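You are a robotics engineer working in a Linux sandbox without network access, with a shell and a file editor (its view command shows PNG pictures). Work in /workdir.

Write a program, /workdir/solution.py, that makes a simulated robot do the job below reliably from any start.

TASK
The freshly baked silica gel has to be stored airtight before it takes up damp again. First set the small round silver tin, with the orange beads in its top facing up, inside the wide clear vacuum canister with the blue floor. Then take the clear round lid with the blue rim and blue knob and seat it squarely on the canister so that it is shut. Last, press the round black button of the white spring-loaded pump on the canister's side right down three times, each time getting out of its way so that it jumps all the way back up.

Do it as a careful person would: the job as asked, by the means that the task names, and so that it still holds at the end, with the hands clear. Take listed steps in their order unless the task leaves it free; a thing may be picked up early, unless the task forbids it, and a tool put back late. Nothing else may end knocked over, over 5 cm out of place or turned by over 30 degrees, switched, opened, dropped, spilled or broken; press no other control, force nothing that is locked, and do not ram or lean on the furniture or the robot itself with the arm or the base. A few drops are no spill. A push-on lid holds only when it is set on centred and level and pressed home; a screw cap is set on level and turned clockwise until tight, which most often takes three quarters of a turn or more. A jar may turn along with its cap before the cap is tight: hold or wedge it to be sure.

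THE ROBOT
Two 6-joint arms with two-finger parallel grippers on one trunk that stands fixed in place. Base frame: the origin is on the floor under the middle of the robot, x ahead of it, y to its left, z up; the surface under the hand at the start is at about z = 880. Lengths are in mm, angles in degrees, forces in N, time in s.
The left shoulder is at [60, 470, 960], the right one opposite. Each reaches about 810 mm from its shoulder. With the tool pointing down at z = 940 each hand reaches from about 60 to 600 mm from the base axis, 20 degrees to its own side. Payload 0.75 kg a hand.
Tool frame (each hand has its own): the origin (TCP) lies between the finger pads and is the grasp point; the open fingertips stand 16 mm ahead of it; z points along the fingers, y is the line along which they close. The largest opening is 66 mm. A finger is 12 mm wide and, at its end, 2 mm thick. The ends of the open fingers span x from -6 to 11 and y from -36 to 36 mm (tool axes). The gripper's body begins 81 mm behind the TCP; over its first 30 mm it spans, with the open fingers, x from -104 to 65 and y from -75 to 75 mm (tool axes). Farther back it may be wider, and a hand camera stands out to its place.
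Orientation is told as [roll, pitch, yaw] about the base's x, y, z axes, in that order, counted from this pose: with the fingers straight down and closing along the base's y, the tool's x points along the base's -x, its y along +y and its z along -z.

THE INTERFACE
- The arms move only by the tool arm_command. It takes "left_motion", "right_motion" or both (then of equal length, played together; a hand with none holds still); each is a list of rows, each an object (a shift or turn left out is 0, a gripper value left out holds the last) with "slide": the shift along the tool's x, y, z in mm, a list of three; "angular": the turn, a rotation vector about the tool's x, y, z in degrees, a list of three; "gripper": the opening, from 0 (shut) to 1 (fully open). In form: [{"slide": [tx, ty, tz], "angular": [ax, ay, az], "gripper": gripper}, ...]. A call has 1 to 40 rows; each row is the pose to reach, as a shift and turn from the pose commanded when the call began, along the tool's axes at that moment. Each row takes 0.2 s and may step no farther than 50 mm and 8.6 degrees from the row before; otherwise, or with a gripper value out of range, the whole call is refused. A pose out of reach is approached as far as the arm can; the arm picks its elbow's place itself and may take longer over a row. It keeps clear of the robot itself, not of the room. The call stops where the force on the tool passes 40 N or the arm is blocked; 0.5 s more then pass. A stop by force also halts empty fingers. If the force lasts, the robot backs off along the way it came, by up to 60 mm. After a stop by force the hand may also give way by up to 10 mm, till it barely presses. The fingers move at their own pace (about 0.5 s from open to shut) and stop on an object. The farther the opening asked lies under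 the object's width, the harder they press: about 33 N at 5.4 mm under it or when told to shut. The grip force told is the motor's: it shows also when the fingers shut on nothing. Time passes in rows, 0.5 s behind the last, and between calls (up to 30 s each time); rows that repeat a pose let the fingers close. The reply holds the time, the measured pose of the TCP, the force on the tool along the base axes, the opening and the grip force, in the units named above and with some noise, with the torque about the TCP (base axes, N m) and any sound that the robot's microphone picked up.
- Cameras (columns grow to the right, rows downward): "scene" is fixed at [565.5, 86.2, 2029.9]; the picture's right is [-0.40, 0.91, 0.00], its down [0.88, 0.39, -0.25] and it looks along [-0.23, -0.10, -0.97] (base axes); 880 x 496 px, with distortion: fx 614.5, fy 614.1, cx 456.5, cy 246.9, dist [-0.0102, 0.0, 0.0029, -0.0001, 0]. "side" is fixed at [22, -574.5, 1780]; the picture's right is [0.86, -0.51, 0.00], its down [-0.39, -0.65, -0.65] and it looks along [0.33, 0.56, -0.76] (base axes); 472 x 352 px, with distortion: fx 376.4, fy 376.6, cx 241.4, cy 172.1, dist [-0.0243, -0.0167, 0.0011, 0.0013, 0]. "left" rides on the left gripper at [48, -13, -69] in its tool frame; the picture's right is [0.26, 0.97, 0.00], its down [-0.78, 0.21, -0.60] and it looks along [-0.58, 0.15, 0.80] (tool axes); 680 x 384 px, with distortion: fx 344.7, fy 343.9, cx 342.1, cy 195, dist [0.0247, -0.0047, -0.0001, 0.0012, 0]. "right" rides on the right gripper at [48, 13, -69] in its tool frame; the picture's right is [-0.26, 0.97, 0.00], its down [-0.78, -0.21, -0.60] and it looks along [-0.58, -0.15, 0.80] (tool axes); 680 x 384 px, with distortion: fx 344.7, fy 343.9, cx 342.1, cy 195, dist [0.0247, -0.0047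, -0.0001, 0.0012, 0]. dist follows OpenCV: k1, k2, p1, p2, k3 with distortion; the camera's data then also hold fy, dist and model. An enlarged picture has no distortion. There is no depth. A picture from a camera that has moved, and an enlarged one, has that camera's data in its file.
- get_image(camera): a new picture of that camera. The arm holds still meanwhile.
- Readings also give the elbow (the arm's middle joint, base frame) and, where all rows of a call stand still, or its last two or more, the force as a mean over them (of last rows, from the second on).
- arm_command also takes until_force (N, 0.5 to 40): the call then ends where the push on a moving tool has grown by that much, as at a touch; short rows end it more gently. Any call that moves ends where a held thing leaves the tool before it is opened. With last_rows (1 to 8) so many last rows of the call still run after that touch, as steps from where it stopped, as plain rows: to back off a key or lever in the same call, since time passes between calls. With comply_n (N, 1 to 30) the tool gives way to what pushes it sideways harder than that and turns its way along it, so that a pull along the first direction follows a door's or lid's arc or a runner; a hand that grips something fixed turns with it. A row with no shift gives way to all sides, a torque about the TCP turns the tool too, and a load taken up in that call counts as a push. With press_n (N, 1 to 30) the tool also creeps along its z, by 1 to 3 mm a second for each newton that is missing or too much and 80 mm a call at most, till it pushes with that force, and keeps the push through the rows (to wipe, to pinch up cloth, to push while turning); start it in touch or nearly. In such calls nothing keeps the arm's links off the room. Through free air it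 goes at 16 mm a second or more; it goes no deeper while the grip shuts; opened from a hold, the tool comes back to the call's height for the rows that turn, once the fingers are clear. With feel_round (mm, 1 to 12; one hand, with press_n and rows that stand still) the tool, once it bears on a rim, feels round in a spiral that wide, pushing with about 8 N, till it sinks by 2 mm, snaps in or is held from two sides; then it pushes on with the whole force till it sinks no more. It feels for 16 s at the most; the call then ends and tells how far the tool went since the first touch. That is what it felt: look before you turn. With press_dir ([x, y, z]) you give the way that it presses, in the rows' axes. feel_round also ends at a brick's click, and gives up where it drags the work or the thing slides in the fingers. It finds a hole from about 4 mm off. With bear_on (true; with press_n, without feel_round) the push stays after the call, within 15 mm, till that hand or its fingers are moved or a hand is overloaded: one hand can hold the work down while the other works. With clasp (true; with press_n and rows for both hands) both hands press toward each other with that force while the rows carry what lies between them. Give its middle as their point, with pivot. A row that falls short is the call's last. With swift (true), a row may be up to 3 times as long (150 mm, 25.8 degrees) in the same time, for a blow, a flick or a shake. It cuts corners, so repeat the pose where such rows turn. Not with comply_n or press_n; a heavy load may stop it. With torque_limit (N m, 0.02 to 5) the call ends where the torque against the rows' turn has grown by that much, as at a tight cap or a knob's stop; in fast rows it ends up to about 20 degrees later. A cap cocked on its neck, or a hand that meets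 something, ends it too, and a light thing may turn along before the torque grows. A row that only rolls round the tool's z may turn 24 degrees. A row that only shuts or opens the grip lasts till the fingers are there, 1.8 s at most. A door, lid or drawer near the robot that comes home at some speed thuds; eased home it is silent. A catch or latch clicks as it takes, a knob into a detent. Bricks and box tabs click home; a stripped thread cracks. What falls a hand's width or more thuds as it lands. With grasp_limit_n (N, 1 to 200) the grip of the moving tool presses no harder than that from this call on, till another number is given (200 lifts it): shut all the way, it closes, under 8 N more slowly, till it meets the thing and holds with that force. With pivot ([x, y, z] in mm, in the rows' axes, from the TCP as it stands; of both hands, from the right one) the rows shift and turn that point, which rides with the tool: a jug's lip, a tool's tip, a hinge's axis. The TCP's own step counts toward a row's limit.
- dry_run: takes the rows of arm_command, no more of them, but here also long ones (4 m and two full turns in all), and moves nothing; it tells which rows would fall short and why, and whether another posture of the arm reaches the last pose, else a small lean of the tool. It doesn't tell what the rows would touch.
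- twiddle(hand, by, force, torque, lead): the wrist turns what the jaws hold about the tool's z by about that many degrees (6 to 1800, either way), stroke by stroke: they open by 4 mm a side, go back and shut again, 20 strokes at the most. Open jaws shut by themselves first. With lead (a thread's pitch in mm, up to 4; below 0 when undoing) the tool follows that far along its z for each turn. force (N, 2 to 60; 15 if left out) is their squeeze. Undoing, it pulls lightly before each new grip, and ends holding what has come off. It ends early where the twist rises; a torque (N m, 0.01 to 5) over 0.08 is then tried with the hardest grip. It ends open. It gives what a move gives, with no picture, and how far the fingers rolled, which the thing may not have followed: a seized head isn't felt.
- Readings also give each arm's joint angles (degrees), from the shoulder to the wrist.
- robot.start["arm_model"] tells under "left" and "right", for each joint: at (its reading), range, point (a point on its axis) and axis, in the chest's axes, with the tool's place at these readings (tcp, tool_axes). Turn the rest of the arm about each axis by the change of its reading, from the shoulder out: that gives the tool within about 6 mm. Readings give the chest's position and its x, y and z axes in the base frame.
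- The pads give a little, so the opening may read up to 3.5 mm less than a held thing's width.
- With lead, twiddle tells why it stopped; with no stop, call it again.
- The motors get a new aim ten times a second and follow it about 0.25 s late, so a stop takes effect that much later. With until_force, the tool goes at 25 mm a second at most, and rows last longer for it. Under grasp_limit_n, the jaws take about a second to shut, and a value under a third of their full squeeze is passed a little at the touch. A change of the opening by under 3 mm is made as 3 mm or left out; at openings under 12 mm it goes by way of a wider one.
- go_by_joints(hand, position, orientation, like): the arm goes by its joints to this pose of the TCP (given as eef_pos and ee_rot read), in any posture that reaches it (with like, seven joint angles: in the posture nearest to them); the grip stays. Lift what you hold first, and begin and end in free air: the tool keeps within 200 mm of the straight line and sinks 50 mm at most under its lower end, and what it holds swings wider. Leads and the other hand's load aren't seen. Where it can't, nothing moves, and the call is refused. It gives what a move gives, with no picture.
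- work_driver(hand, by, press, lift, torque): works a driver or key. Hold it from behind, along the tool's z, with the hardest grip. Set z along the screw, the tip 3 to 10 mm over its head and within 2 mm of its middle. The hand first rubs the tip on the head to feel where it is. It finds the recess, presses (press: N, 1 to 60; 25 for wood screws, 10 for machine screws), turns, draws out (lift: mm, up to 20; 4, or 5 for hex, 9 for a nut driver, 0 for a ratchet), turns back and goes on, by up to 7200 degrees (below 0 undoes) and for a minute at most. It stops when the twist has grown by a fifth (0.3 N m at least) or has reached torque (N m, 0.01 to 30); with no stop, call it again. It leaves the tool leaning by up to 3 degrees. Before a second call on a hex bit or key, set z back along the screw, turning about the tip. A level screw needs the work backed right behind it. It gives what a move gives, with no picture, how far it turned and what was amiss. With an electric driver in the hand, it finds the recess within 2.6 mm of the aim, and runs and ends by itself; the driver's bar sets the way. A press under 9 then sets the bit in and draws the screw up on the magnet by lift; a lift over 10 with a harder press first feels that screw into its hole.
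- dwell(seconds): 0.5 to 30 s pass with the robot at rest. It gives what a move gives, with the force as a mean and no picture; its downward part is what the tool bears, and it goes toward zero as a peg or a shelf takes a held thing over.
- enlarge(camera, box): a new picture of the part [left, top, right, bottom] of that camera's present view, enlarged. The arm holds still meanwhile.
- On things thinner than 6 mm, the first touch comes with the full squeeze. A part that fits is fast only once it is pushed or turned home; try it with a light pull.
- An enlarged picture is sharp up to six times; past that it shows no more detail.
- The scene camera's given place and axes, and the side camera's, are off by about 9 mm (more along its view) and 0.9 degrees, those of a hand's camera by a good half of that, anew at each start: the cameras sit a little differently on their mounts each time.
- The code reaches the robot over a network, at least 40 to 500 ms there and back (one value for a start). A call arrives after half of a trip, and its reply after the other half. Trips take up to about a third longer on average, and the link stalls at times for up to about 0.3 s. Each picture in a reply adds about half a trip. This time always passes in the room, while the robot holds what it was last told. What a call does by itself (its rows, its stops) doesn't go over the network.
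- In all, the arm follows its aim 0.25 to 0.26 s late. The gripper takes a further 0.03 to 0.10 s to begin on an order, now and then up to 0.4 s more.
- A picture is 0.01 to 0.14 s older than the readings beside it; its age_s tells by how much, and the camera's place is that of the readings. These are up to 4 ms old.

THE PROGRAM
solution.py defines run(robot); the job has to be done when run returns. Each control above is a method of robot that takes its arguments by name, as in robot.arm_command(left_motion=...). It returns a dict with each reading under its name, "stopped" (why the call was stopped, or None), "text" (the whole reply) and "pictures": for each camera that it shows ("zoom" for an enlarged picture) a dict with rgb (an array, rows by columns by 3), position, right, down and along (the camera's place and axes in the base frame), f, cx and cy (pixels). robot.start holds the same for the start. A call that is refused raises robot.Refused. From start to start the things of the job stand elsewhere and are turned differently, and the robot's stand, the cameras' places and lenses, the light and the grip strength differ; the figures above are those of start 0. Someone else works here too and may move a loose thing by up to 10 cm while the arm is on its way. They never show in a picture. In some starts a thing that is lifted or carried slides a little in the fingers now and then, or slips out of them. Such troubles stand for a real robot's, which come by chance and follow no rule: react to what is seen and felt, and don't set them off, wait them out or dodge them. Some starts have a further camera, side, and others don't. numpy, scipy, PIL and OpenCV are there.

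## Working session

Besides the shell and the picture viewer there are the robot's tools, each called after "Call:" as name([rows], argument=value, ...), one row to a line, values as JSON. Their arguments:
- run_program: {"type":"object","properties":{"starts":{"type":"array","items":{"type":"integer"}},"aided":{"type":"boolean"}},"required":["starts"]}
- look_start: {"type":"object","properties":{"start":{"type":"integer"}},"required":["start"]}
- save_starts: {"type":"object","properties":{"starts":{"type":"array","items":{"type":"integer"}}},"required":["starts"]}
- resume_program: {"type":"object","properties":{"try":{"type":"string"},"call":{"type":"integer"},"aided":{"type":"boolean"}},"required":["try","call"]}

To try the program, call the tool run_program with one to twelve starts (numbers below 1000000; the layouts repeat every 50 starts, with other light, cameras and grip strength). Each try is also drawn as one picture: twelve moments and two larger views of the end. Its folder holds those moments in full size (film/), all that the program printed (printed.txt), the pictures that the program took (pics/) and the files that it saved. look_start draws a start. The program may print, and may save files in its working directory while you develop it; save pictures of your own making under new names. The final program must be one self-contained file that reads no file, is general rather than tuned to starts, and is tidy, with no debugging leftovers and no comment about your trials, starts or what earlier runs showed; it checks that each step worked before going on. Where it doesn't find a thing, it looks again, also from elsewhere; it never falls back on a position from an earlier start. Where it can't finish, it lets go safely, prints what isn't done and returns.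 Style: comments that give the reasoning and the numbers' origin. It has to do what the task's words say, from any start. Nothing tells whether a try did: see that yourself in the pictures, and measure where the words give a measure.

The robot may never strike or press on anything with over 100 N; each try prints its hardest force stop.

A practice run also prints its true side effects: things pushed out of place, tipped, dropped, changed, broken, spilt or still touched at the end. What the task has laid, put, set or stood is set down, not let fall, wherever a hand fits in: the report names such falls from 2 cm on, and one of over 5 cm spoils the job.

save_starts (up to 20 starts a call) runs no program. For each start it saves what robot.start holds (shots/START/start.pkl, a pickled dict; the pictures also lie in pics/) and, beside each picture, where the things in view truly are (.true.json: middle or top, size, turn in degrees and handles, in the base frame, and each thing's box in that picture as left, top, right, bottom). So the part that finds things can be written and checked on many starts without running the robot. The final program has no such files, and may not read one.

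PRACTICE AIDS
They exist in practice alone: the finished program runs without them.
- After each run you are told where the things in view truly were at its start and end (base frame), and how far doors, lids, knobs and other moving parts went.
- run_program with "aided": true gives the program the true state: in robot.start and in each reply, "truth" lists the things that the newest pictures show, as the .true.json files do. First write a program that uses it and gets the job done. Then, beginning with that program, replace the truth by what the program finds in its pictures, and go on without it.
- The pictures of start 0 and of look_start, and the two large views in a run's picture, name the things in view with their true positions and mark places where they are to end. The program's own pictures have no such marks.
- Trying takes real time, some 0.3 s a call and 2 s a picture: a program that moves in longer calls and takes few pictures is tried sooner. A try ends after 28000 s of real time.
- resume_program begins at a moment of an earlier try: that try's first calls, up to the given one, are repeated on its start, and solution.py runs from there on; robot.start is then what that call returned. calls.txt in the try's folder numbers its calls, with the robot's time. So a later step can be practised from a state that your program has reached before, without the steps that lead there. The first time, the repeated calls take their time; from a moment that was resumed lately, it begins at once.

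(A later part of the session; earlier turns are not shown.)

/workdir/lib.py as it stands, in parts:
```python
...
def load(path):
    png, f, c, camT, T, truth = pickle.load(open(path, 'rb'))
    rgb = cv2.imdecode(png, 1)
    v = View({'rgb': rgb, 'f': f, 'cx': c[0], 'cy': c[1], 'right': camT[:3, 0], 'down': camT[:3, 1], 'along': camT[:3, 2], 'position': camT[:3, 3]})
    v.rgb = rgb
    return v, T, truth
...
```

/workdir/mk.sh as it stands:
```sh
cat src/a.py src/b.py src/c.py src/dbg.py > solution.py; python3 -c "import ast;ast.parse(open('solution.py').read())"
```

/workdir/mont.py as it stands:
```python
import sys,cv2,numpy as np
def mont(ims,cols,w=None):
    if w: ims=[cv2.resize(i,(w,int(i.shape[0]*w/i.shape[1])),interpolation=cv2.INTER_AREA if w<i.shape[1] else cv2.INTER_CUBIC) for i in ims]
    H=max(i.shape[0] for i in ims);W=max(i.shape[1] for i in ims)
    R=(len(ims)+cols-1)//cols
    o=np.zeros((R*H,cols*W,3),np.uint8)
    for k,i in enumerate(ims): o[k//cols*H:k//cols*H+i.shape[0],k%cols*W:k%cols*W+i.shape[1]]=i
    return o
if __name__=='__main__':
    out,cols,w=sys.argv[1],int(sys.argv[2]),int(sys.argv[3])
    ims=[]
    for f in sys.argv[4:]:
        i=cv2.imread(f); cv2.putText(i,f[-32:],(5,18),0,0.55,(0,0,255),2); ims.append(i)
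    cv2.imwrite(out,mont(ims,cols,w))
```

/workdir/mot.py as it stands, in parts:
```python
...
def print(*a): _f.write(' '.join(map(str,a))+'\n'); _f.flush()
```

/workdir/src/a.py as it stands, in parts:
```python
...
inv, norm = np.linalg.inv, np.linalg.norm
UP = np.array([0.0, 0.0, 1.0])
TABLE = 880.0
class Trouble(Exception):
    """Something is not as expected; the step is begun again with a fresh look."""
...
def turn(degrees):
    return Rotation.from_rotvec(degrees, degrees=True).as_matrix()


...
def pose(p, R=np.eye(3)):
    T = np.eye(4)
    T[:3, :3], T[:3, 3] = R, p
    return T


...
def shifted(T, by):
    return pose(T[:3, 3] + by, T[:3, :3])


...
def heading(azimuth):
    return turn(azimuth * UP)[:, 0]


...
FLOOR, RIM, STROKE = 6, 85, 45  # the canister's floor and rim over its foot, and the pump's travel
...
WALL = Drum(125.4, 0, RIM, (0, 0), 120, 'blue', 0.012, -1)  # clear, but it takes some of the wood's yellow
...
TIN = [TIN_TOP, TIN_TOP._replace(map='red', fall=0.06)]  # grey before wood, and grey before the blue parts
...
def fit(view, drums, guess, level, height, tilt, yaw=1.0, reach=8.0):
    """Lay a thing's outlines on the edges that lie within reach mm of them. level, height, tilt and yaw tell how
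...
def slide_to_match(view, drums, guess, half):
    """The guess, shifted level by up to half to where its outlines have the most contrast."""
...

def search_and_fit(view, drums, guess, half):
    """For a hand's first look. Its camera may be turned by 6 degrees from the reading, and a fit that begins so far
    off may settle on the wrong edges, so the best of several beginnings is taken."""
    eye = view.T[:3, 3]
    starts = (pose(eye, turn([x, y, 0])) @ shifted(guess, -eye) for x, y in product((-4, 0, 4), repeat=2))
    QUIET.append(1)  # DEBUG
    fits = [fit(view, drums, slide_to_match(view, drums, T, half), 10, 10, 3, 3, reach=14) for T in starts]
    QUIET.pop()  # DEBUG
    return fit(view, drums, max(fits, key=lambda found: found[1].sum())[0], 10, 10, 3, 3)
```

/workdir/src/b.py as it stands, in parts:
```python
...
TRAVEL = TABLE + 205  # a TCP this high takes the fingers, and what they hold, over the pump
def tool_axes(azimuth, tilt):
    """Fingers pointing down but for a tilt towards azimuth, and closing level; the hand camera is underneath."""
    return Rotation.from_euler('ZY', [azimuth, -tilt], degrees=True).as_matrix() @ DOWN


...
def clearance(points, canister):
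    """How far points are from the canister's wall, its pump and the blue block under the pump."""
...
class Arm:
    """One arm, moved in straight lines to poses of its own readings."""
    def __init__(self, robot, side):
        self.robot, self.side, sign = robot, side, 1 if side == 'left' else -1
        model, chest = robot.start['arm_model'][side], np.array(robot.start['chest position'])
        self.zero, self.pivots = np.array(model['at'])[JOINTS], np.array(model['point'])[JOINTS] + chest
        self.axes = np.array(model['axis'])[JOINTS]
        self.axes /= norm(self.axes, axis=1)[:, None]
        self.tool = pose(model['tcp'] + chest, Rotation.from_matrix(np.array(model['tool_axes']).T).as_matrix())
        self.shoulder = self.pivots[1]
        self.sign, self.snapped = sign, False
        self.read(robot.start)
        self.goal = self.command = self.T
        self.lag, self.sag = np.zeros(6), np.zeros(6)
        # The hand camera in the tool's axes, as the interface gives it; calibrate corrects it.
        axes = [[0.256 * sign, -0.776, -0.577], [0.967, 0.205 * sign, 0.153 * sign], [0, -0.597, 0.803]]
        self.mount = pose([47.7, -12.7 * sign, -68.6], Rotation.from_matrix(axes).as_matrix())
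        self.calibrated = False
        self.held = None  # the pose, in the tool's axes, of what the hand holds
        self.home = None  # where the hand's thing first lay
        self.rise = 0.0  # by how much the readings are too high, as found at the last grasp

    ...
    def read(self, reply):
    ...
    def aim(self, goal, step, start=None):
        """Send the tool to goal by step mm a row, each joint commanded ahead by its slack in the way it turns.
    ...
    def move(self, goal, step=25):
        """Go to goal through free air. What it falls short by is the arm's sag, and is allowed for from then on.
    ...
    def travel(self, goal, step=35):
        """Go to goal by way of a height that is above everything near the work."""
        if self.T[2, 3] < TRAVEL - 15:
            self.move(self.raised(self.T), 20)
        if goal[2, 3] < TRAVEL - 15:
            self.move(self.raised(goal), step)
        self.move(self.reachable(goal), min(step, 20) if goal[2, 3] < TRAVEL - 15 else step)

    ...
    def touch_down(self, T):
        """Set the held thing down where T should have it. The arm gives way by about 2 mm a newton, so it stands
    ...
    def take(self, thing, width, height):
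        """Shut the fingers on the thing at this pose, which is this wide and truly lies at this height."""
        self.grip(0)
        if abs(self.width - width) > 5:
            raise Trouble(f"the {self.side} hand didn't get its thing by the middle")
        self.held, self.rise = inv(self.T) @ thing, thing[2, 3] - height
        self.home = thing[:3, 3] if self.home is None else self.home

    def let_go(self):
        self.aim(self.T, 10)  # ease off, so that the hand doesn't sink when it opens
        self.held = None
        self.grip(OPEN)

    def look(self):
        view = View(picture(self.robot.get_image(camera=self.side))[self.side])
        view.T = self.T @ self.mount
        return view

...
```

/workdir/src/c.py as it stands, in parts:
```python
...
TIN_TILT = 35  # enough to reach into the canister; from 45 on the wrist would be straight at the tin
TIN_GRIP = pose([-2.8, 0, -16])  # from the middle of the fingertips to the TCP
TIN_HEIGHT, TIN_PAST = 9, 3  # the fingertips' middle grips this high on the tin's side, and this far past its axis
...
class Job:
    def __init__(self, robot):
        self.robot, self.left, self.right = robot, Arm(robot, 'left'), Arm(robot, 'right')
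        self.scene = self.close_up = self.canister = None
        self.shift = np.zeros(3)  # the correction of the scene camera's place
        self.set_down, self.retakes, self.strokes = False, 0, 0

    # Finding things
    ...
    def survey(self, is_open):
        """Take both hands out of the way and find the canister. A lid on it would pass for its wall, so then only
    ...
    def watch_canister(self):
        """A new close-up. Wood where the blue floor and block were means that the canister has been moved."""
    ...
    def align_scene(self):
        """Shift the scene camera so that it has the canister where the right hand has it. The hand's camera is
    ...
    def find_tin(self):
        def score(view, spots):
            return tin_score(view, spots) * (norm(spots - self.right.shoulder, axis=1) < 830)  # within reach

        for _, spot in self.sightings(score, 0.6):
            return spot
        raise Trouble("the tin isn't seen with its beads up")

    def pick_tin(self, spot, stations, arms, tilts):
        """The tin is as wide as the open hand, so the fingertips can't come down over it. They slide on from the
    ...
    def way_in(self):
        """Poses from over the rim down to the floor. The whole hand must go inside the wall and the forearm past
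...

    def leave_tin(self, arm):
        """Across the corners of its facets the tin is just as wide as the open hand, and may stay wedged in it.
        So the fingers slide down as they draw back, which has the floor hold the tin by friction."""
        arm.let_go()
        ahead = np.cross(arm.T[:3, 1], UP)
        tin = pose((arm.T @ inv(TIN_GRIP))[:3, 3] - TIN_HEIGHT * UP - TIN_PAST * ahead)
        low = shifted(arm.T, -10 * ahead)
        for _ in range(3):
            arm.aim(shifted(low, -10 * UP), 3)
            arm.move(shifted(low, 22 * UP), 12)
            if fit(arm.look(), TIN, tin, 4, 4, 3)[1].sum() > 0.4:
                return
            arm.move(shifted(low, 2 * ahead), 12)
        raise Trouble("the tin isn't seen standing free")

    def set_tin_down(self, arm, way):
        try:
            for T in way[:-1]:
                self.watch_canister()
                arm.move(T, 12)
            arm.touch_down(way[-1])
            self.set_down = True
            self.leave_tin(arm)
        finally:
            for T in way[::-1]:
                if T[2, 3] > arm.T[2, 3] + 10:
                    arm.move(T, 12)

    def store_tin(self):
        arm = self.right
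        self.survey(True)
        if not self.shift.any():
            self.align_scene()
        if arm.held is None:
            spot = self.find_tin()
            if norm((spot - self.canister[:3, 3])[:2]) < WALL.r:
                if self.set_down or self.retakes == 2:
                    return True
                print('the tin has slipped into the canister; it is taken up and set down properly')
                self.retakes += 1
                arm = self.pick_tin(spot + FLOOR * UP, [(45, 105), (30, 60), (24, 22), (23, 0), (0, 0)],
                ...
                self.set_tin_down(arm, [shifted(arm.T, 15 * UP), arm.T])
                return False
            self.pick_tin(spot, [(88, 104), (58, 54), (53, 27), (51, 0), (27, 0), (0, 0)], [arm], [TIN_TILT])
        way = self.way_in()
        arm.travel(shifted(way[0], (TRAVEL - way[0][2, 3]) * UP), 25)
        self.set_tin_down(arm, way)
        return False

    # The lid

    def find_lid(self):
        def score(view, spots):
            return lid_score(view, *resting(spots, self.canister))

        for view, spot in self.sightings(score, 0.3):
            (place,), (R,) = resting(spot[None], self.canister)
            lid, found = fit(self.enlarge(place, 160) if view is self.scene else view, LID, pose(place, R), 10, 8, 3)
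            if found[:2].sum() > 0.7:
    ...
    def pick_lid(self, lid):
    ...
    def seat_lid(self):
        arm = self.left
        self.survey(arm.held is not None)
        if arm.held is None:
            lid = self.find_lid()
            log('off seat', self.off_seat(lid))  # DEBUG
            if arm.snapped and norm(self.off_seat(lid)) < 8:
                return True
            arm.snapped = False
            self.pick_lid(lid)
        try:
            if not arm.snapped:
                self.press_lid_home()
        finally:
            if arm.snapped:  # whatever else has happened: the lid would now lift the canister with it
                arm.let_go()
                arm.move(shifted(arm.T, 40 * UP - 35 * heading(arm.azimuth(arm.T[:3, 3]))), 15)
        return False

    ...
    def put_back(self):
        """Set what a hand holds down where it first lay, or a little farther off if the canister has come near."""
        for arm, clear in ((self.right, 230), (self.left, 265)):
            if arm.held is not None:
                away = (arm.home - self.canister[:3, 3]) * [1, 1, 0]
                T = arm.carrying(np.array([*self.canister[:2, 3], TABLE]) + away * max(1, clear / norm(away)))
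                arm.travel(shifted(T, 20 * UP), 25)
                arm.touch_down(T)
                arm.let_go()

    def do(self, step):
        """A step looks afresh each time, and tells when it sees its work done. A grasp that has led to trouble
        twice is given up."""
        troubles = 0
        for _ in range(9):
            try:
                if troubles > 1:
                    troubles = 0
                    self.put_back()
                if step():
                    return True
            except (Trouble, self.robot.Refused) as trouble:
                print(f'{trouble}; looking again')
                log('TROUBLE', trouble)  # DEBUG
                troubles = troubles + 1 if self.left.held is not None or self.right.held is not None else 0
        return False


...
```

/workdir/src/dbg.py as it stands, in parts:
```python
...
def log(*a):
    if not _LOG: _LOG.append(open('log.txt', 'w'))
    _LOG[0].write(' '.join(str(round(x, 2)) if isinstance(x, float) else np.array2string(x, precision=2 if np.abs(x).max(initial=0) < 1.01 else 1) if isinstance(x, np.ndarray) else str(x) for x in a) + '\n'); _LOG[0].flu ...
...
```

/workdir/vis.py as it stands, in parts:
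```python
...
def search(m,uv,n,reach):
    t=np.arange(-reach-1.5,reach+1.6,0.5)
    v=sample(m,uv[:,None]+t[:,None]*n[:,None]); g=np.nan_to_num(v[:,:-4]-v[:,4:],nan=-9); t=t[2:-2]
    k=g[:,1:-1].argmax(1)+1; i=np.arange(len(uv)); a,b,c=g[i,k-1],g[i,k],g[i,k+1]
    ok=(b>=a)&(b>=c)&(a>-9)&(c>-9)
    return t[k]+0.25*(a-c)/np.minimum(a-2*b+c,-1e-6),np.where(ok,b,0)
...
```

```bash
cd /workdir && cut -c1-200 runs/027_start3/log.txt
```

```text
sighting [ 556.5 -101.   880. ] 0.9499499
  fit1 pump S [502.8  50.1 877.6] [ 0.    0.   -0.35] [1. 1.] true [490.0, 60.0, 886.0]
  fit2 plate S [502.6  50.1 879.3] [-0.34  0.18 -0.15] [0.5 1.  1. ] true [490.0, 60.0, 886.0]
  fit3 can S [502.3  49.8 878.1] [-0.28  0.3  -0.27] [0.81 0.48 1.   1.  ] true [490.0, 60.0, 886.0]
  r [ 385  -88 1125] err [-1.6  0.3 -3. ] [-1.4 -0.6 -0.1] sag [0 0 0] F [-17 -21 -16] w 66.0  
right mount [-0.1  1.4 -5.4 -0.1  0.1  0.1] 0.89
  fit4 can H [473.6  74.9 885.7] [2.8 1.9 2.5] [0.65 0.38 0.92 0.62] true [490.0, 60.0, 886.0]
bare 0 82
shift [-13.3   8.8   1.9] level [489.1  58.5 881.5]
sighting [490.   42.5 880. ] 1.0
left swing 0.0 tilt 10 merit 20.0
  l [ 441   91 1085] err [  0.8  -1.7 -11.1] [1.6 0.8 0.2] sag [0 0 0] F [-19  19 -13] w 66.0  
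  l [ 460   72 1016] err [-0.1  1.5 -5.1] [ 0.2  0.2 -0.2] sag [-1  2 11] F [ 5 -5  7] w 66.0  
left mount [-4.9  3.4  3.  -0.6 -0.6  1.1] 0.94
  fit5 tin H [493.   43.5 892.8] [-4.4 -1.9 -0.2] [0.   0.54] true [494.0, 52.0, 897.0] 0
  l [471  69 976] err [-1.2  0.8  2.3] [-0.3 -0.  -0.2] sag [-1  0 16] F [ 20 -21   6] w 66.0  
  fit6 tin H [493.8  45.1 892.4] [-4.7 -1.8 -0.2] [0.   0.47] true [494.0, 52.0, 897.0] 0
  l [477  64 938] err [-0.8  1.6  0.9] [-0.  -0.2  0.1] sag [ 0 -1 14] F [ 2 -3  5] w 66.0  
  fit7 tin H [494.5  47.4 892. ] [-4.7 -1.6 -0.2] [0.   0.47] true [494.0, 52.0, 897.0] 0
  l [480  64 916] err [-0.2  0.2 -0.6] [ 0.1 -0.  -0. ] sag [ 1 -2 13] F [ 1 -2  6] w 66.0  
  fit8 tin H [495.3  48.6 890.8] [-4.9 -1.2 -0.2] [0.   0.42] true [494.0, 52.0, 897.0] 0
  l [497  49 916] err [ 0.4 -0.3 -0.3] [ 0.1  0.1 -0.1] sag [ 1 -2 14] F [-22  19  -4] w 66.0  
  fit9 tin H [499.3  44.9 890.8] [-4.6 -1.  -0.2] [0.   0.46] true [500.0, 49.0, 897.0] 0
  l [497  49 916] err [ 1.1 -0.7 -0.2] [ 0.1  0.1 -0. ] sag [ 1 -2 14] F [-3  1  4] w 64.8  
bare 0 82
  l [498  48 931] err [ 2.  -0.7  6.5] [-0.6 -0.4  0.1] sag [ 1 -2 14] F [-2  3 -1] w 0.0 stopped in row 3 (left hand): the held thing left the tool; the comman 
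TROUBLE what the left hand held has slipped out
  r [ 290 -475 1160] err [-4.8 -5.1  8.9] [ 1.7 -0.6 -0.3] sag [2 0 3] F [11  0  8] w 66.0  
  l [500  47 938] err [ 0.  -0.3  0.3] [-0.1 -0.1 -0. ] sag [ 1 -2 14] F [0 1 0] w 66.0  
  l [ 461   83 1085] err [-0.2 -1.4 15.4] [-1.7 -1.   0.2] sag [ 1 -2 14] F [-20  17 -14] w 66.0  
  l [ 290  475 1160] err [-2.   2.3 -1.7] [-1.2 -0.5 -0.2] sag [ 1 -1 -1] F [11 -1  8] w 66.0  
sighting [546.  -90.5 880. ] 0.96028006
  fit10 pump S [489.3  58.8 879. ] [ 0.   -0.   -0.33] [1. 1.] true [490.0, 60.0, 886.0]
  fit11 plate S [489.2  58.9 881.1] [-0.33  0.18 -0.17] [0.5 1.  1. ] true [490.0, 60.0, 886.0]
  fit12 can S [489.1  58.6 880.1] [-0.28  0.3  -0.27] [0.81 0.48 1.   1.  ] true [490.0, 60.0, 886.0]
sighting [493.5  46.  880. ] 1.0
left swing 0.0 tilt 10 merit 20.0
  l [ 444   94 1085] err [ 3.2 -2.7 -2. ] [1.8 0.9 0.3] sag [ 3 -3  0] F [-6  8 -3] w 66.0  
  l [ 463   75 1016] err [-0.2 -0.7 -8.3] [0.3 0.6 0. ] sag [0 0 2] F [ 4 -4  5] w 66.0  
  fit13 tin H [495.5  46.2 891.3] [-4.6 -1.5 -0.1] [0.   0.57] true [496.0, 55.0, 897.0] 0
  l [474  72 974] err [0.2 0.6 7.3] [-0.6 -0.5 -0. ] sag [ 0  0 11] F [ 20 -20   5] w 66.0  
  fit14 tin H [495.7  48.  891.9] [-4.8 -1.4 -0.1] [0.   0.53] true [496.0, 55.0, 897.0] 0
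  l [480  67 937] err [-0.6  0.4  1. ] [-0.1  0.  -0.2] sag [0 0 3] F [ 1 -1  6] w 66.0  
  fit15 tin H [496.4  50.5 891.3] [-4.9 -1.1 -0.1] [0.   0.51] true [496.0, 55.0, 897.0] 0
  l [482  67 915] err [-0.9 -0.5 -0.1] [ 0.1 -0.1 -0.2] sag [ 1 -1  2] F [ 2 -3  5] w 66.0  
  fit16 tin H [496.9  52.2 891. ] [-4.7 -1.  -0.1] [0.   0.56] true [496.0, 55.0, 897.0] 0
  l [499  52 916] err [ 1.2 -0.9  0.2] [-0.2 -0.1  0. ] sag [2 0 2] F [-21  18  -4] w 66.0  
  fit17 tin H [501.2  48.3 890.7] [-4.5 -0.8 -0.1] [0.  0.5] true [501.0, 52.0, 897.0] 0
  l [499  52 916] err [ 1.5 -0.5  0.3] [-0.   0.1  0.1] sag [0 1 2] F [-4  4  2] w 64.8  
bare 0 82
  l [500  52 932] err [0.5 0.7 5.4] [-0.1 -0.1  0.3] sag [0 1 2] F [ 12 -13   1] w 64.8  
  l [500  52 903] err [ 2.1 -1.1 12.9] [-1.  -1.1 -0. ] sag [ 0  0 -3] F [12 -9 21] w 64.8  
  l [502  51 916] err [-0.2  0.   0.2] [ 0.   0.  -0.1] sag [ 0  0 -3] F [ 2 -1 12] w 64.8  
  l [502  51 916] err [-0.7  0.4 -6.5] [ 0.4  0.4 -0.2] sag [ 0  0 -3] F [ 2 -1  5] w 66.0  
  l [494  58 899] err [ 1.5 -1.8  6.9] [-0.8 -0.8  0.3] sag [ 0  0 -3] F [ 19 -19   6] w 66.0  
  l [494  58 931] err [-0.4  0.5 -2. ] [ 0.2  0.1 -0.2] sag [ 0  0 -3] F [-4  4 -8] w 66.0  
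  fit18 tin H [500.2  49.2 880.3] [3.6 7.6 0. ] [0.1  0.35] true [502.0, 52.0, 897.0] 0
  l [ 462   87 1085] err [-0.1  0.1 -1.6] [0.1 0.1 0.1] sag [ 0  0 -1] F [-22  19 -13] w 66.0  
  l [ 290  475 1160] err [-3.5  3.  -0.3] [-1.3 -0.4 -0.2] sag [0 0 0] F [10 -1  6] w 66.0  
sighting [546.  -90.5 880. ] 0.94607705
  fit19 pump S [489.   58.9 878.8] [ 0.  -0.  -0.3] [1. 1.] true [490.0, 60.0, 886.0]
  fit20 plate S [489.   59.1 881. ] [-0.3   0.18 -0.17] [0.5 1.  1. ] true [490.0, 60.0, 886.0]
  fit21 can S [488.8  58.8 880.1] [-0.27  0.32 -0.28] [0.81 0.5  1.   1.  ] true [490.0, 60.0, 886.0]
sighting [497.   42.5 880. ] 1.0
END [502.0, 52.0, 897.0] 0 [490.0, 60.0, 886.0] [450.0, 350.0, 898.0] 0
```

```bash
cd /workdir && python3 mont.py v/a.png 2 680 runs/027_start3/fit_005_tin.jpg runs/027_start3/fit_008_tin.jpg runs/027_start3/fit_009_tin.jpg runs/027_start3/fit_016_tin.jpg runs/027_start3/fit_017_tin.jpg runs/027_start3/fit_018_tin.jpg
```

```text
(no output)
```

View /workdir/v/a.png

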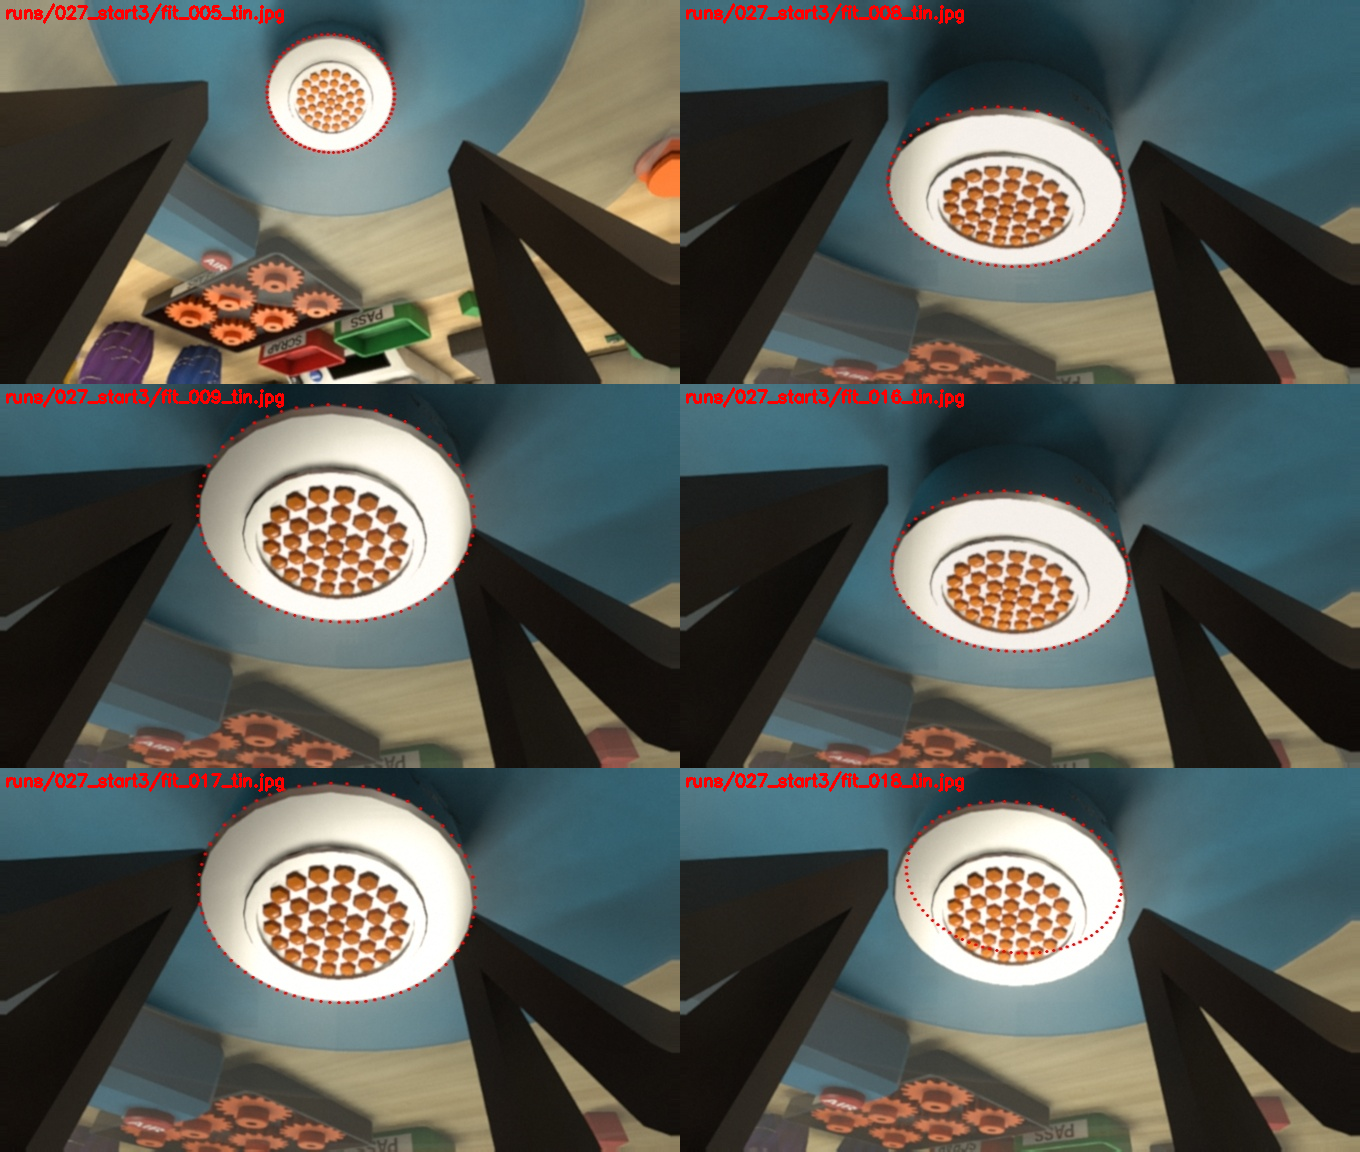

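```bash
cd /workdir && for d in runs/025_start* runs/021_start* runs/020_start*; do python3 - $d <<'EOF'
import sys,re
L=open(sys.argv[1]+'/log.txt').read().split('\n')
for i,l in enumerate(L):
    if ' tin H ' in l and re.search(r'897\.0\]|9\d\d\.0\] ',l) and 'true' in l:
        print(sys.argv[1][5:], l[:130], '|', re.findall(r'w [\d.]+',' '.join(L[i-5:i-3])))
EOF
done
```

```text
025_start10   fit11 tin H [517.8   0.6 891.1] [-0.8 -3.   0. ] [0. 1.] true [519.0, -5.0, 897.0] 0 | ['w 63.8', 'w 63.8']
025_start11   fit11 tin H [517.5  40.5 891.8] [-0.7 -4.6  0. ] [0.08 0.67] true [517.0, 33.0, 897.0] 0 | ['w 63.7', 'w 63.7']
025_start12   fit14 tin H [586.2  42.3 890. ] [ 4.1  3.1 -0. ] [0.32 0.32] true [583.0, 50.0, 897.0] 0 | ['w 63.8', 'w 63.8']
025_start13   fit11 tin H [516.6  52.4 890.9] [ 1.2 -1.1 -0. ] [0.17 0.74] true [519.0, 47.0, 897.0] 0 | ['w 63.8', 'w 63.8']
025_start14   fit11 tin H [591.3  47.6 889.8] [-1.7 -2.8  0. ] [0.51 0.24] true [591.0, 45.0, 897.0] 0 | ['w 63.6', 'w 63.6']
025_start15   fit11 tin H [519.4  31.4 886.8] [-2.4 -2.2 -0. ] [0. 1.] true [518.0, 34.0, 897.0] 0 | ['w 63.7', 'w 63.7']
025_start16   fit16 tin H [522.2  -6.6 888.3] [-0.7  3.7  0. ] [0.  0.5] true [522.0, -6.0, 897.0] 0 | ['w 64.8', 'w 64.8']
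025_start18   fit11 tin H [497.8  85.2 892.3] [-3. -2.  0.] [0.01 0.35] true [496.0, 78.0, 897.0] 0 | ['w 64.3', 'w 64.3']
025_start18   fit12 tin H [496.4  85.4 891.6] [-2.6  1.1 -0. ] [0.01 0.44] true [497.0, 78.0, 897.0] 0 | ['w 66.1']
025_start4   fit16 tin H [505.7  80.2 894. ] [ 3.7  1.5 -0. ] [0.   0.79] true [505.0, 80.0, 897.0] 0 | ['w 63.8', 'w 63.8']
025_start7   fit14 tin H [518.9  47.  897.8] [ 1.8 -4.5  0. ] [0. 1.] true [522.0, 35.0, 897.0] 0 | ['w 63.6', 'w 63.6']
025_start9   fit11 tin H [518.4  41.8 887.3] [ 0.5  1.  -0. ] [0.12 0.79] true [516.0, 44.0, 897.0] 0 | ['w 63.8', 'w 63.8']
021_start3   fit17 tin H [605.6 535.3 881.5] [ 0.57 -0.58  0.  ] [0.31 0.14] true [401.0, 123.0, 982.0] 0 | []
```

```bash
cd /workdir && cat lib.py && cat > t17.py <<'EOF'
from lib import *
import glob,re
rng=np.random.default_rng(0)
free=['025_start10/fit_011','025_start11/fit_011','025_start12/fit_014','025_start13/fit_011','025_start14/fit_011','025_start15/fit_011','025_start16/fit_016','025_start18/fit_011','025_start18/fit_012','025_start4/fit_016','025_start7/fit_014','025_start9/fit_011','027_start3/fit_018']
wedged=['027_start3/fit_009','027_start3/fit_017','025_start3/fit_016','025_start10/fit_010','025_start11/fit_010','025_start18/fit_010']
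for name in free+wedged:
    view,T,truth=load(f'runs/{name}_tin.pkl')
    # best fit as reference
    ref,f=search_and_fit(view,TIN,pose(T[:3,3]),10)
    ahead=view.T[:3,2]*[1,1,0]; ahead/=norm(ahead)
    out=[]
    for k in range(6):
        g=pose(ref[:3,3]+rng.uniform(-6,6,3)*[1,1,.6])
        if name in wedged: g=shifted(g,-22*UP+10*ahead)
        a,fa=fit(view,TIN,g,4,4,3)
        b,fb=fit(view,TIN,slide_to_match(view,TIN,g,10),4,6,3,reach=5)
        out.append(f'{fa.sum():.2f}/{fb.sum():.2f}({b[2,3]-g[2,3]:.0f})')
    print(name,f.sum().round(2),*out)
EOF
python3 t17.py
```

```text
import pickle, glob, sys, time
import numpy as np, cv2
exec(''.join(l for f in ('a', 'b', 'c') for l in open(f'/workdir/src/{f}.py') if not l.rstrip().endswith('# DEBUG')))
np.set_printoptions(precision=2, suppress=True, linewidth=200)
def load(path):
    png, f, c, camT, T, truth = pickle.load(open(path, 'rb'))
    rgb = cv2.imdecode(png, 1)
    v = View({'rgb': rgb, 'f': f, 'cx': c[0], 'cy': c[1], 'right': camT[:3, 0], 'down': camT[:3, 1], 'along': camT[:3, 2], 'position': camT[:3, 3]})
    v.rgb = rgb
    return v, T, truth
def draw(v, T, drums, scale=1):
    im = cv2.resize(v.rgb[..., ::-1].copy(), None, fx=scale, fy=scale, interpolation=cv2.INTER_CUBIC)
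    for d in drums:
        for u in outline(v, T, d)[1]:
            u = (u + 0.5) * scale - 0.5
            if np.abs(u).max() < 5000: cv2.circle(im, (int(u[0] * 8), int(u[1] * 8)), 6, (0, 0, 255), -1, cv2.LINE_AA, 3)
    return im
025_start10/fit_011 1.0 1.00/1.00(3) 1.00/1.00(-3) 1.00/1.00(-0) 1.00/1.00(4) 1.00/1.00(-2) 1.00/1.00(-0)
025_start11/fit_011 0.76 0.76/0.78(3) 0.75/0.76(-1) 0.75/0.75(-3) 0.53/0.75(-1) 0.76/0.76(3) 0.76/0.76(1)
025_start12/fit_014 0.64 0.33/0.36(-1) 0.64/0.64(1) 0.65/0.64(1) 0.64/0.65(-1) 0.35/0.39(-1) 0.33/0.57(2)
025_start13/fit_011 0.9 0.92/0.90(0) 0.50/0.90(3) 0.47/0.90(3) 0.90/0.90(-1) 0.92/0.90(1) 0.92/0.90(-3)
025_start14/fit_011 0.74 0.74/0.74(-0) 0.35/0.51(-3) 0.36/0.72(-2) 0.75/0.72(-2) 0.75/0.74(-1) 0.35/0.75(-2)
025_start15/fit_011 1.0 1.00/1.00(3) 0.36/1.00(-3) 1.00/1.00(-3) 1.00/1.00(2) 1.00/1.00(2) 1.00/1.00(-3)
025_start16/fit_016 0.88 0.88/0.88(-1) 0.50/0.88(3) 0.88/0.88(-3) 0.50/0.88(3) 0.88/0.88(-3) 0.88/0.88(2)
025_start18/fit_011 0.78 0.40/0.76(3) 0.78/0.78(-0) 0.78/0.78(2) 0.78/0.78(-1) 0.78/0.76(-0) 0.78/0.78(3)
025_start18/fit_012 0.99 0.49/0.99(3) 0.99/0.99(-2) 0.47/0.99(3) 0.99/0.99(-1) 0.99/0.99(-3) 0.99/0.99(1)
025_start4/fit_016 0.79 0.79/0.79(-2) 0.79/0.79(-3) 0.79/0.79(1) 0.39/0.79(2) 0.79/0.79(-1) 0.64/0.79(-2)
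025_start7/fit_014 1.0 1.00/1.00(3) 1.00/1.00(2) 1.00/1.00(-0) 1.00/1.00(-0) 1.00/1.00(-3) 1.00/1.00(-2)
025_start9/fit_011 0.92 0.92/0.92(1) 0.92/0.92(2) 0.92/0.92(-3) 0.92/0.92(-2) 0.92/0.92(3) 0.92/0.92(1)
027_start3/fit_018 0.47 0.33/0.35(-4) 0.19/0.15(-2) 0.26/0.24(-6) 0.26/0.35(0) 0.38/0.35(-0) 0.29/0.36(0)
027_start3/fit_009 0.39 0.10/0.25(0) 0.28/0.26(-1) 0.14/0.24(-1) 0.19/0.22(2) 0.15/0.22(1) 0.29/0.29(3)
027_start3/fit_017 0.46 0.28/0.33(1) 0.12/0.24(1) 0.28/0.35(-1) 0.14/0.28(-1) 0.28/0.32(1) 0.18/0.25(-2)
025_start3/fit_016 0.43 0.14/0.15(0) 0.19/0.36(1) 0.18/0.40(3) 0.21/0.35(1) 0.18/0.29(1) 0.15/0.36(1)
025_start10/fit_010 0.43 0.12/0.15(4) 0.11/0.10(5) 0.11/0.14(4) 0.15/0.39(4) 0.12/0.18(5) 0.19/0.10(1)
025_start11/fit_010 0.42 0.08/0.17(2) 0.12/0.18(5) 0.24/0.29(3) 0.14/0.17(4) 0.18/0.17(0) 0.12/0.14(2)
025_start18/fit_010 0.44 0.11/0.19(2) 0.15/0.32(4) 0.12/0.19(2) 0.12/0.15(2) 0.14/0.31(4) 0.12/0.24(3)
```

```bash
cd /workdir && python3 - <<'EOF'
p='src/c.py'; s=open(p).read()
def rep(a,b):
    global s
    assert s.count(a)==1,(s.count(a),a)
    s=s.replace(a,b)
a=s.index("    def leave_tin(self, arm):"); b=s.index("    # The lid\n")
s=s[:a]+'''    def leave_tin(self, arm):
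        """Across the corners of its facets the tin is just as wide as the open hand, and may stay wedged in it.
        So the fingers slide down as they draw back, which has the floor hold the tin by friction."""
        tin, ahead = pose((arm.T @ arm.held)[:3, 3]), np.cross(arm.T[:3, 1], UP)
        arm.let_go()
        low = shifted(arm.T, -10 * ahead)
        for _ in range(3):
            arm.aim(shifted(low, -10 * UP), 3)
            arm.move(shifted(low, 22 * UP), 12)
            view = arm.look()
            if fit(view, TIN, slide_to_match(view, TIN, tin, 10), 4, 6, 3, reach=5)[1].sum() > 0.5:
                return
            arm.move(shifted(low, 2 * ahead), 12)
        raise Trouble("the tin isn't seen standing free")

    def reset_tin(self, spot):
        """A tin that has slipped into the canister is taken up by the hand that fits in, and set down properly.
        The hand stands steeper there, so that its camera stays over the rim."""
        stations = [(45, 105), (30, 60), (24, 22), (23, 0), (0, 0)]
        arm = self.pick_tin(spot + FLOOR * UP, stations, (self.right, self.left), range(0, 26, 5))
        low = arm.T
        try:
            arm.move(shifted(low, 15 * UP), 12)
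            arm.touch_down(low)
            self.set_down = True
        finally:
            if arm.held is not None:
                self.leave_tin(arm)

    def store_tin(self):
        arm = self.right
        self.survey(True)
        if not self.shift.any():
            self.align_scene()
        if arm.held is None:
            spot = self.find_tin()
            if norm((spot - self.canister[:3, 3])[:2]) < WALL.r:
                self.resets += 1
                if self.set_down or self.resets > 3:
                    return True
                self.reset_tin(spot)
                return False
            self.homes.setdefault(arm, spot)
            self.pick_tin(spot, [(88, 104), (58, 54), (53, 27), (51, 0), (27, 0), (0, 0)], [arm], [TIN_TILT])
        way = self.way_in()
        arm.travel(shifted(way[0], (TRAVEL - way[0][2, 3]) * UP), 25)
        try:
            for T in way[:-1]:
                self.watch_canister()
                arm.move(T, 12)
            arm.touch_down(way[-1])
            self.set_down = True
            self.leave_tin(arm)
        finally:
            for T in way[::-1]:
                if T[2, 3] > arm.T[2, 3] + 10:
                    arm.move(T, 12)
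        return False

'''+s[b:]
rep("""        self.set_down, self.retakes, self.strokes = False, 0, 0
""","""        self.homes = {}  # where each hand's thing first lay
        self.set_down, self.resets, self.strokes = False, 0, 0
""")
rep("""            arm.snapped = False
            self.pick_lid(lid)
""","""            arm.snapped = False
            self.homes.setdefault(arm, lid[:3, 3])
            self.pick_lid(lid)
""")
rep("(arm.home - self.canister","(self.homes[arm] - self.canister")
open(p,'w').write(s)
p='src/b.py'; s=open(p).read()
rep("""        self.home = None  # where the hand's thing first lay
""","")
rep("""        self.home = thing[:3, 3] if self.home is None else self.home
""","")
open(p,'w').write(s)
EOF
sh mk.sh; cat shots/3/pics/*scene*.true.json | head -40; ls shots/3 shots/3/pics
```

```text
{"time_s": 0.0, "things": [{"name": "silica gel tin", "centre": [352.0, -226.0, 891.0], "size": [66.0, 66.0, 22.0], "yaw": 165.0, "tilt": 0, "foot_top_z": [880.0, 902.0], "box": [287, 234, 320, 265]}, {"name": "vacuum canister inside", "top": [490.0, 60.0, 886.0], "size": [224.0, 224.0], "yaw": 0.0}, {"name": "canister lid", "centre": [450.0, 350.0, 898.0], "size": [252.0, 252.0, 37.0], "yaw": 90.0, "tilt": 0, "foot_top_z": [880.0, 917.0], "handles": [[450.0, 350.0, 911.0]], "box": [495, 302, 620, 427]}, {"name": "vacuum canister", "centre": [490.0, 37.0, 922.0], "size": [252.0, 298.0, 85.0], "yaw": 0.0, "tilt": 0, "foot_top_z": [880.0, 965.0], "box": [321, 275, 477, 409]}, {"name": "vacuum pump", "centre": [440.0, -90.0, 1014.0], "handles": [[440.0, -90.0, 1027.0]], "moves": "slides", "axis": [0.0, 0.0, -1.0], "now": -0.0, "shut_open": [0.0, 45.0], "box": [331, 275, 352, 296]}, {"name": "air valve", "centre": [545.0, -90.0, 922.0], "handles": [[545.0,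 -90.0, 925.0]], "moves": "slides", "axis": [0.0, 0.0, -1.0], "now": -0.0, "shut_open": [0.0, 2.0], "box": [327, 343, 338, 354]}]}shots/3:
pics
start.pkl

shots/3/pics:
000_left.json
000_left.png
000_left.true.json
000_right.json
000_right.png
000_right.true.json
000_scene.json
000_scene.png
000_scene.true.json
000_side.json
000_side.png
000_side.true.json
```

```bash
cd /workdir && cat > t18.py <<'EOF'
from lib import *
import json
class Stop(Exception): pass
class R: pass
rng=np.random.default_rng(1)
def setup(n):
    r=R(); r.start=pickle.load(open(f'shots/{n}/start.pkl','rb'))
    th={t['name']:t for t in json.load(open(f'shots/{n}/pics/000_scene.true.json'))['things']}
    job=Job(r); c=th['vacuum canister inside']
    job.canister=pose([*c['top'][:2],TABLE],turn(c['yaw']*UP))
    def stop(self,*a): raise Stop(self.side,a)
    Arm.travel=stop
    return job,th
def ok(f):
    try: f()
    except Stop as e: return e.args
    except Trouble: return None
if __name__=='__main__':
  tot=[0,0,0,0]
  for n in range(0,40):
    job,th=setup(n)
    tin=np.array([*th['silica gel tin']['centre'][:2],TABLE])
    st=[(88, 104), (58, 54), (53, 27), (51, 0), (27, 0), (0, 0)]
    base=ok(lambda: job.pick_tin(tin,st,[job.right],[35]))
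    bad=[]
    for k in range(12):
        p=tin+rng.uniform(60,100)*heading(rng.uniform(0,360))
        if clearance(p+10*UP,job.canister)<38 or p[0]>590: continue
        tot[0]+=1
        if not ok(lambda: job.pick_tin(p,st,[job.right],[35])): bad.append((p[:2]-job.canister[:2,3]).round()); tot[1]+=1
    a=job.right; a.held=inv(pose(TIN_HEIGHT*UP+TIN_PAST*heading(0),tool_axes(0,35))@TIN_GRIP)
    way=job.way_in(); place=(way[-1]@a.held)[:3,3]; a.held=None
    tilt=np.degrees(np.arccos(-way[-1][2,2]))
    r=[]
    for k in range(4):
        p=place*[1,1,0]+TABLE*UP+rng.uniform(0,35)*heading(rng.uniform(0,360))
        d=(p-job.canister[:3,3]); p=job.canister[:3,3]+d*min(1,86/norm(d))
        s=ok(lambda: job.reset_tin(p)); r.append(s[0][0] if s else '-'); tot[2]+=1; tot[3]+=s is None
    print(n,job.canister[:2,3],bool(base),bad,'tilt',round(tilt),(place-job.canister[:3,3])[:2].round(),''.join(r),flush=True)
  print(tot)
EOF
time python3 t18.py
```

```text
0 [490.  60.] True [] tilt 41 [32. 24.] llll
1 [490.  10.] True [] tilt 35 [24. 32.] l-lr
2 [490.  10.] True [] tilt 35 [24. 32.] l-ll
3 [490.  60.] True [] tilt 41 [32. 24.] llll
4 [490.  60.] True [] tilt 41 [32. 24.] llll
5 [490.  10.] True [] tilt 35 [24. 32.] l-rl
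6 [490.  10.] True [] tilt 35 [24. 32.] lrll
7 [490.  10.] True [] tilt 35 [24. 32.] rlll
8 [405. -16.] True [] tilt 35 [32. 16.] rrrr
9 [490.  10.] True [] tilt 35 [24. 32.] -lrl
10 [487. -34.] True [] tilt 35 [32. 24.] rrrr
11 [490.  10.] True [] tilt 35 [24. 32.] llll
12 [540.  10.] True [] tilt 38 [24. 24.] ----
13 [490.  10.] True [] tilt 35 [24. 32.] llrl
14 [540.  10.] True [] tilt 38 [24. 24.] ----
15 [490.  10.] True [] tilt 35 [24. 32.] llll
16 [490. -40.] True [] tilt 35 [24. 24.] rrrr
17 [490.  10.] True [] tilt 35 [24. 32.] lll-
18 [490.  60.] True [] tilt 41 [32. 24.] llll
19 [490.  10.] True [] tilt 35 [24. 32.] -lll
20 [490.  60.] True [] tilt 41 [32. 24.] llll
21 [490.  60.] True [] tilt 41 [32. 24.] llll
22 [490. 110.] True [] tilt 56 [32. 32.] llll
23 [490.  10.] True [] tilt 35 [24. 32.] -lll
24 [490.  60.] True [] tilt 41 [32. 24.] llll
25 [540.  10.] True [] tilt 38 [24. 24.] ----
26 [540. -40.] True [] tilt 35 [24. 24.] ----
27 [490.  10.] True [] tilt 35 [24. 32.] l-rr
28 [540.  60.] True [] tilt 56 [40. 32.] ll-l
29 [490.  10.] True [] tilt 35 [24. 32.] -lrl
30 [590.  10.] True [] tilt 53 [32. 32.] ----
31 [540. -40.] True [] tilt 35 [24. 24.] rr--
32 [420.  50.] True [] tilt 35 [16. 24.] rlrl
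33 [490.  10.] True [] tilt 35 [24. 32.] llll
34 [490.  60.] True [] tilt 41 [32. 24.] llll
35 [540. -40.] True [] tilt 35 [24. 24.] ----
36 [540.  10.] True [] tilt 38 [24. 24.] ----
37 [490.  60.] True [] tilt 41 [32. 24.] -lll
38 [472. -61.] True [] tilt 35 [32. 24.] rrrr
39 [490.  10.] True [] tilt 35 [24. 32.] llll
[414, 0, 160, 41]
real	0m59.687s
user	0m54.141s
sys	0m5.380s
```

```bash
cd /workdir && python3 - <<'EOF'
p='src/c.py'; s=open(p).read()
def rep(a,b):
    global s
    assert s.count(a)==1,(s.count(a),a)
    s=s.replace(a,b)
rep("""set down properly.
        The hand stands steeper there, so that its camera stays over the rim.\"\"\"
        stations = [(45, 105), (30, 60), (24, 22), (23, 0), (0, 0)]
        arm = self.pick_tin(spot + FLOOR * UP, stations, (self.right, self.left), range(0, 26, 5))
""","""set down properly.\"\"\"
        stations = [(28, 55), (24, 22), (23, 0), (0, 0)]  # the wall leaves less room behind it than the bench does
        arm = self.pick_tin(spot + FLOOR * UP, stations, (self.right, self.left), range(0, 51, 5))
""")
open(p,'w').write(s)
EOF
sed -i 's/for n in range(0,40)/for n in (1,12,14,25,26,28,30,31,35,36,37)/; s/for k in range(12)/for k in range(0)/; s/for k in range(4)/for k in range(8)/' t18.py; time python3 t18.py
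```

```text
1 [490.  10.] True [] tilt 35 [24. 32.] rrrrrrrr
12 [540.  10.] True [] tilt 38 [24. 24.] rrrrlrrr
14 [540.  10.] True [] tilt 38 [24. 24.] lrrrlr-r
25 [540.  10.] True [] tilt 38 [24. 24.] rlrrlrrl
26 [540. -40.] True [] tilt 35 [24. 24.] rrrrrrrr
28 [540.  60.] True [] tilt 56 [40. 32.] l-llllll
30 [590.  10.] True [] tilt 53 [32. 32.] --------
31 [540. -40.] True [] tilt 35 [24. 24.] rrrrrrrr
35 [540. -40.] True [] tilt 35 [24. 24.] rrrrrrrr
36 [540.  10.] True [] tilt 38 [24. 24.] rlr-rrrr
37 [490.  60.] True [] tilt 41 [32. 24.] llrlllll
[0, 0, 88, 11]
real	0m28.070s
user	0m26.768s
sys	0m1.323s
```

```bash
cd /workdir && python3 - <<'EOF'
p='src/c.py'; s=open(p).read()
def rep(a,b):
    global s
    assert s.count(a)==1,(s.count(a),a)
    s=s.replace(a,b)
rep("""                self.resets += 1
                if self.set_down or self.resets > 3:
                    return True
                self.reset_tin(spot)
                return False
""","""                if not self.set_down and self.resets < 3:
                    self.resets += 1
                    self.reset_tin(spot)
                    return False
                if not self.set_down:
                    print("The tin lies in the canister as it fell; it couldn't be set down anew.")
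                return True
""")
rep("for _ in range(9):","for _ in range(12):")
open(p,'w').write(s)
p='src/a.py'; s=open(p).read()
print(repr(s[s.index('def search_and_fit')-30:s.index('def search_and_fit')+10]))
EOF
sh mk.sh
```

```text
'alf), 2)[0], guess[:3, :3])\n\n\ndef search'
```

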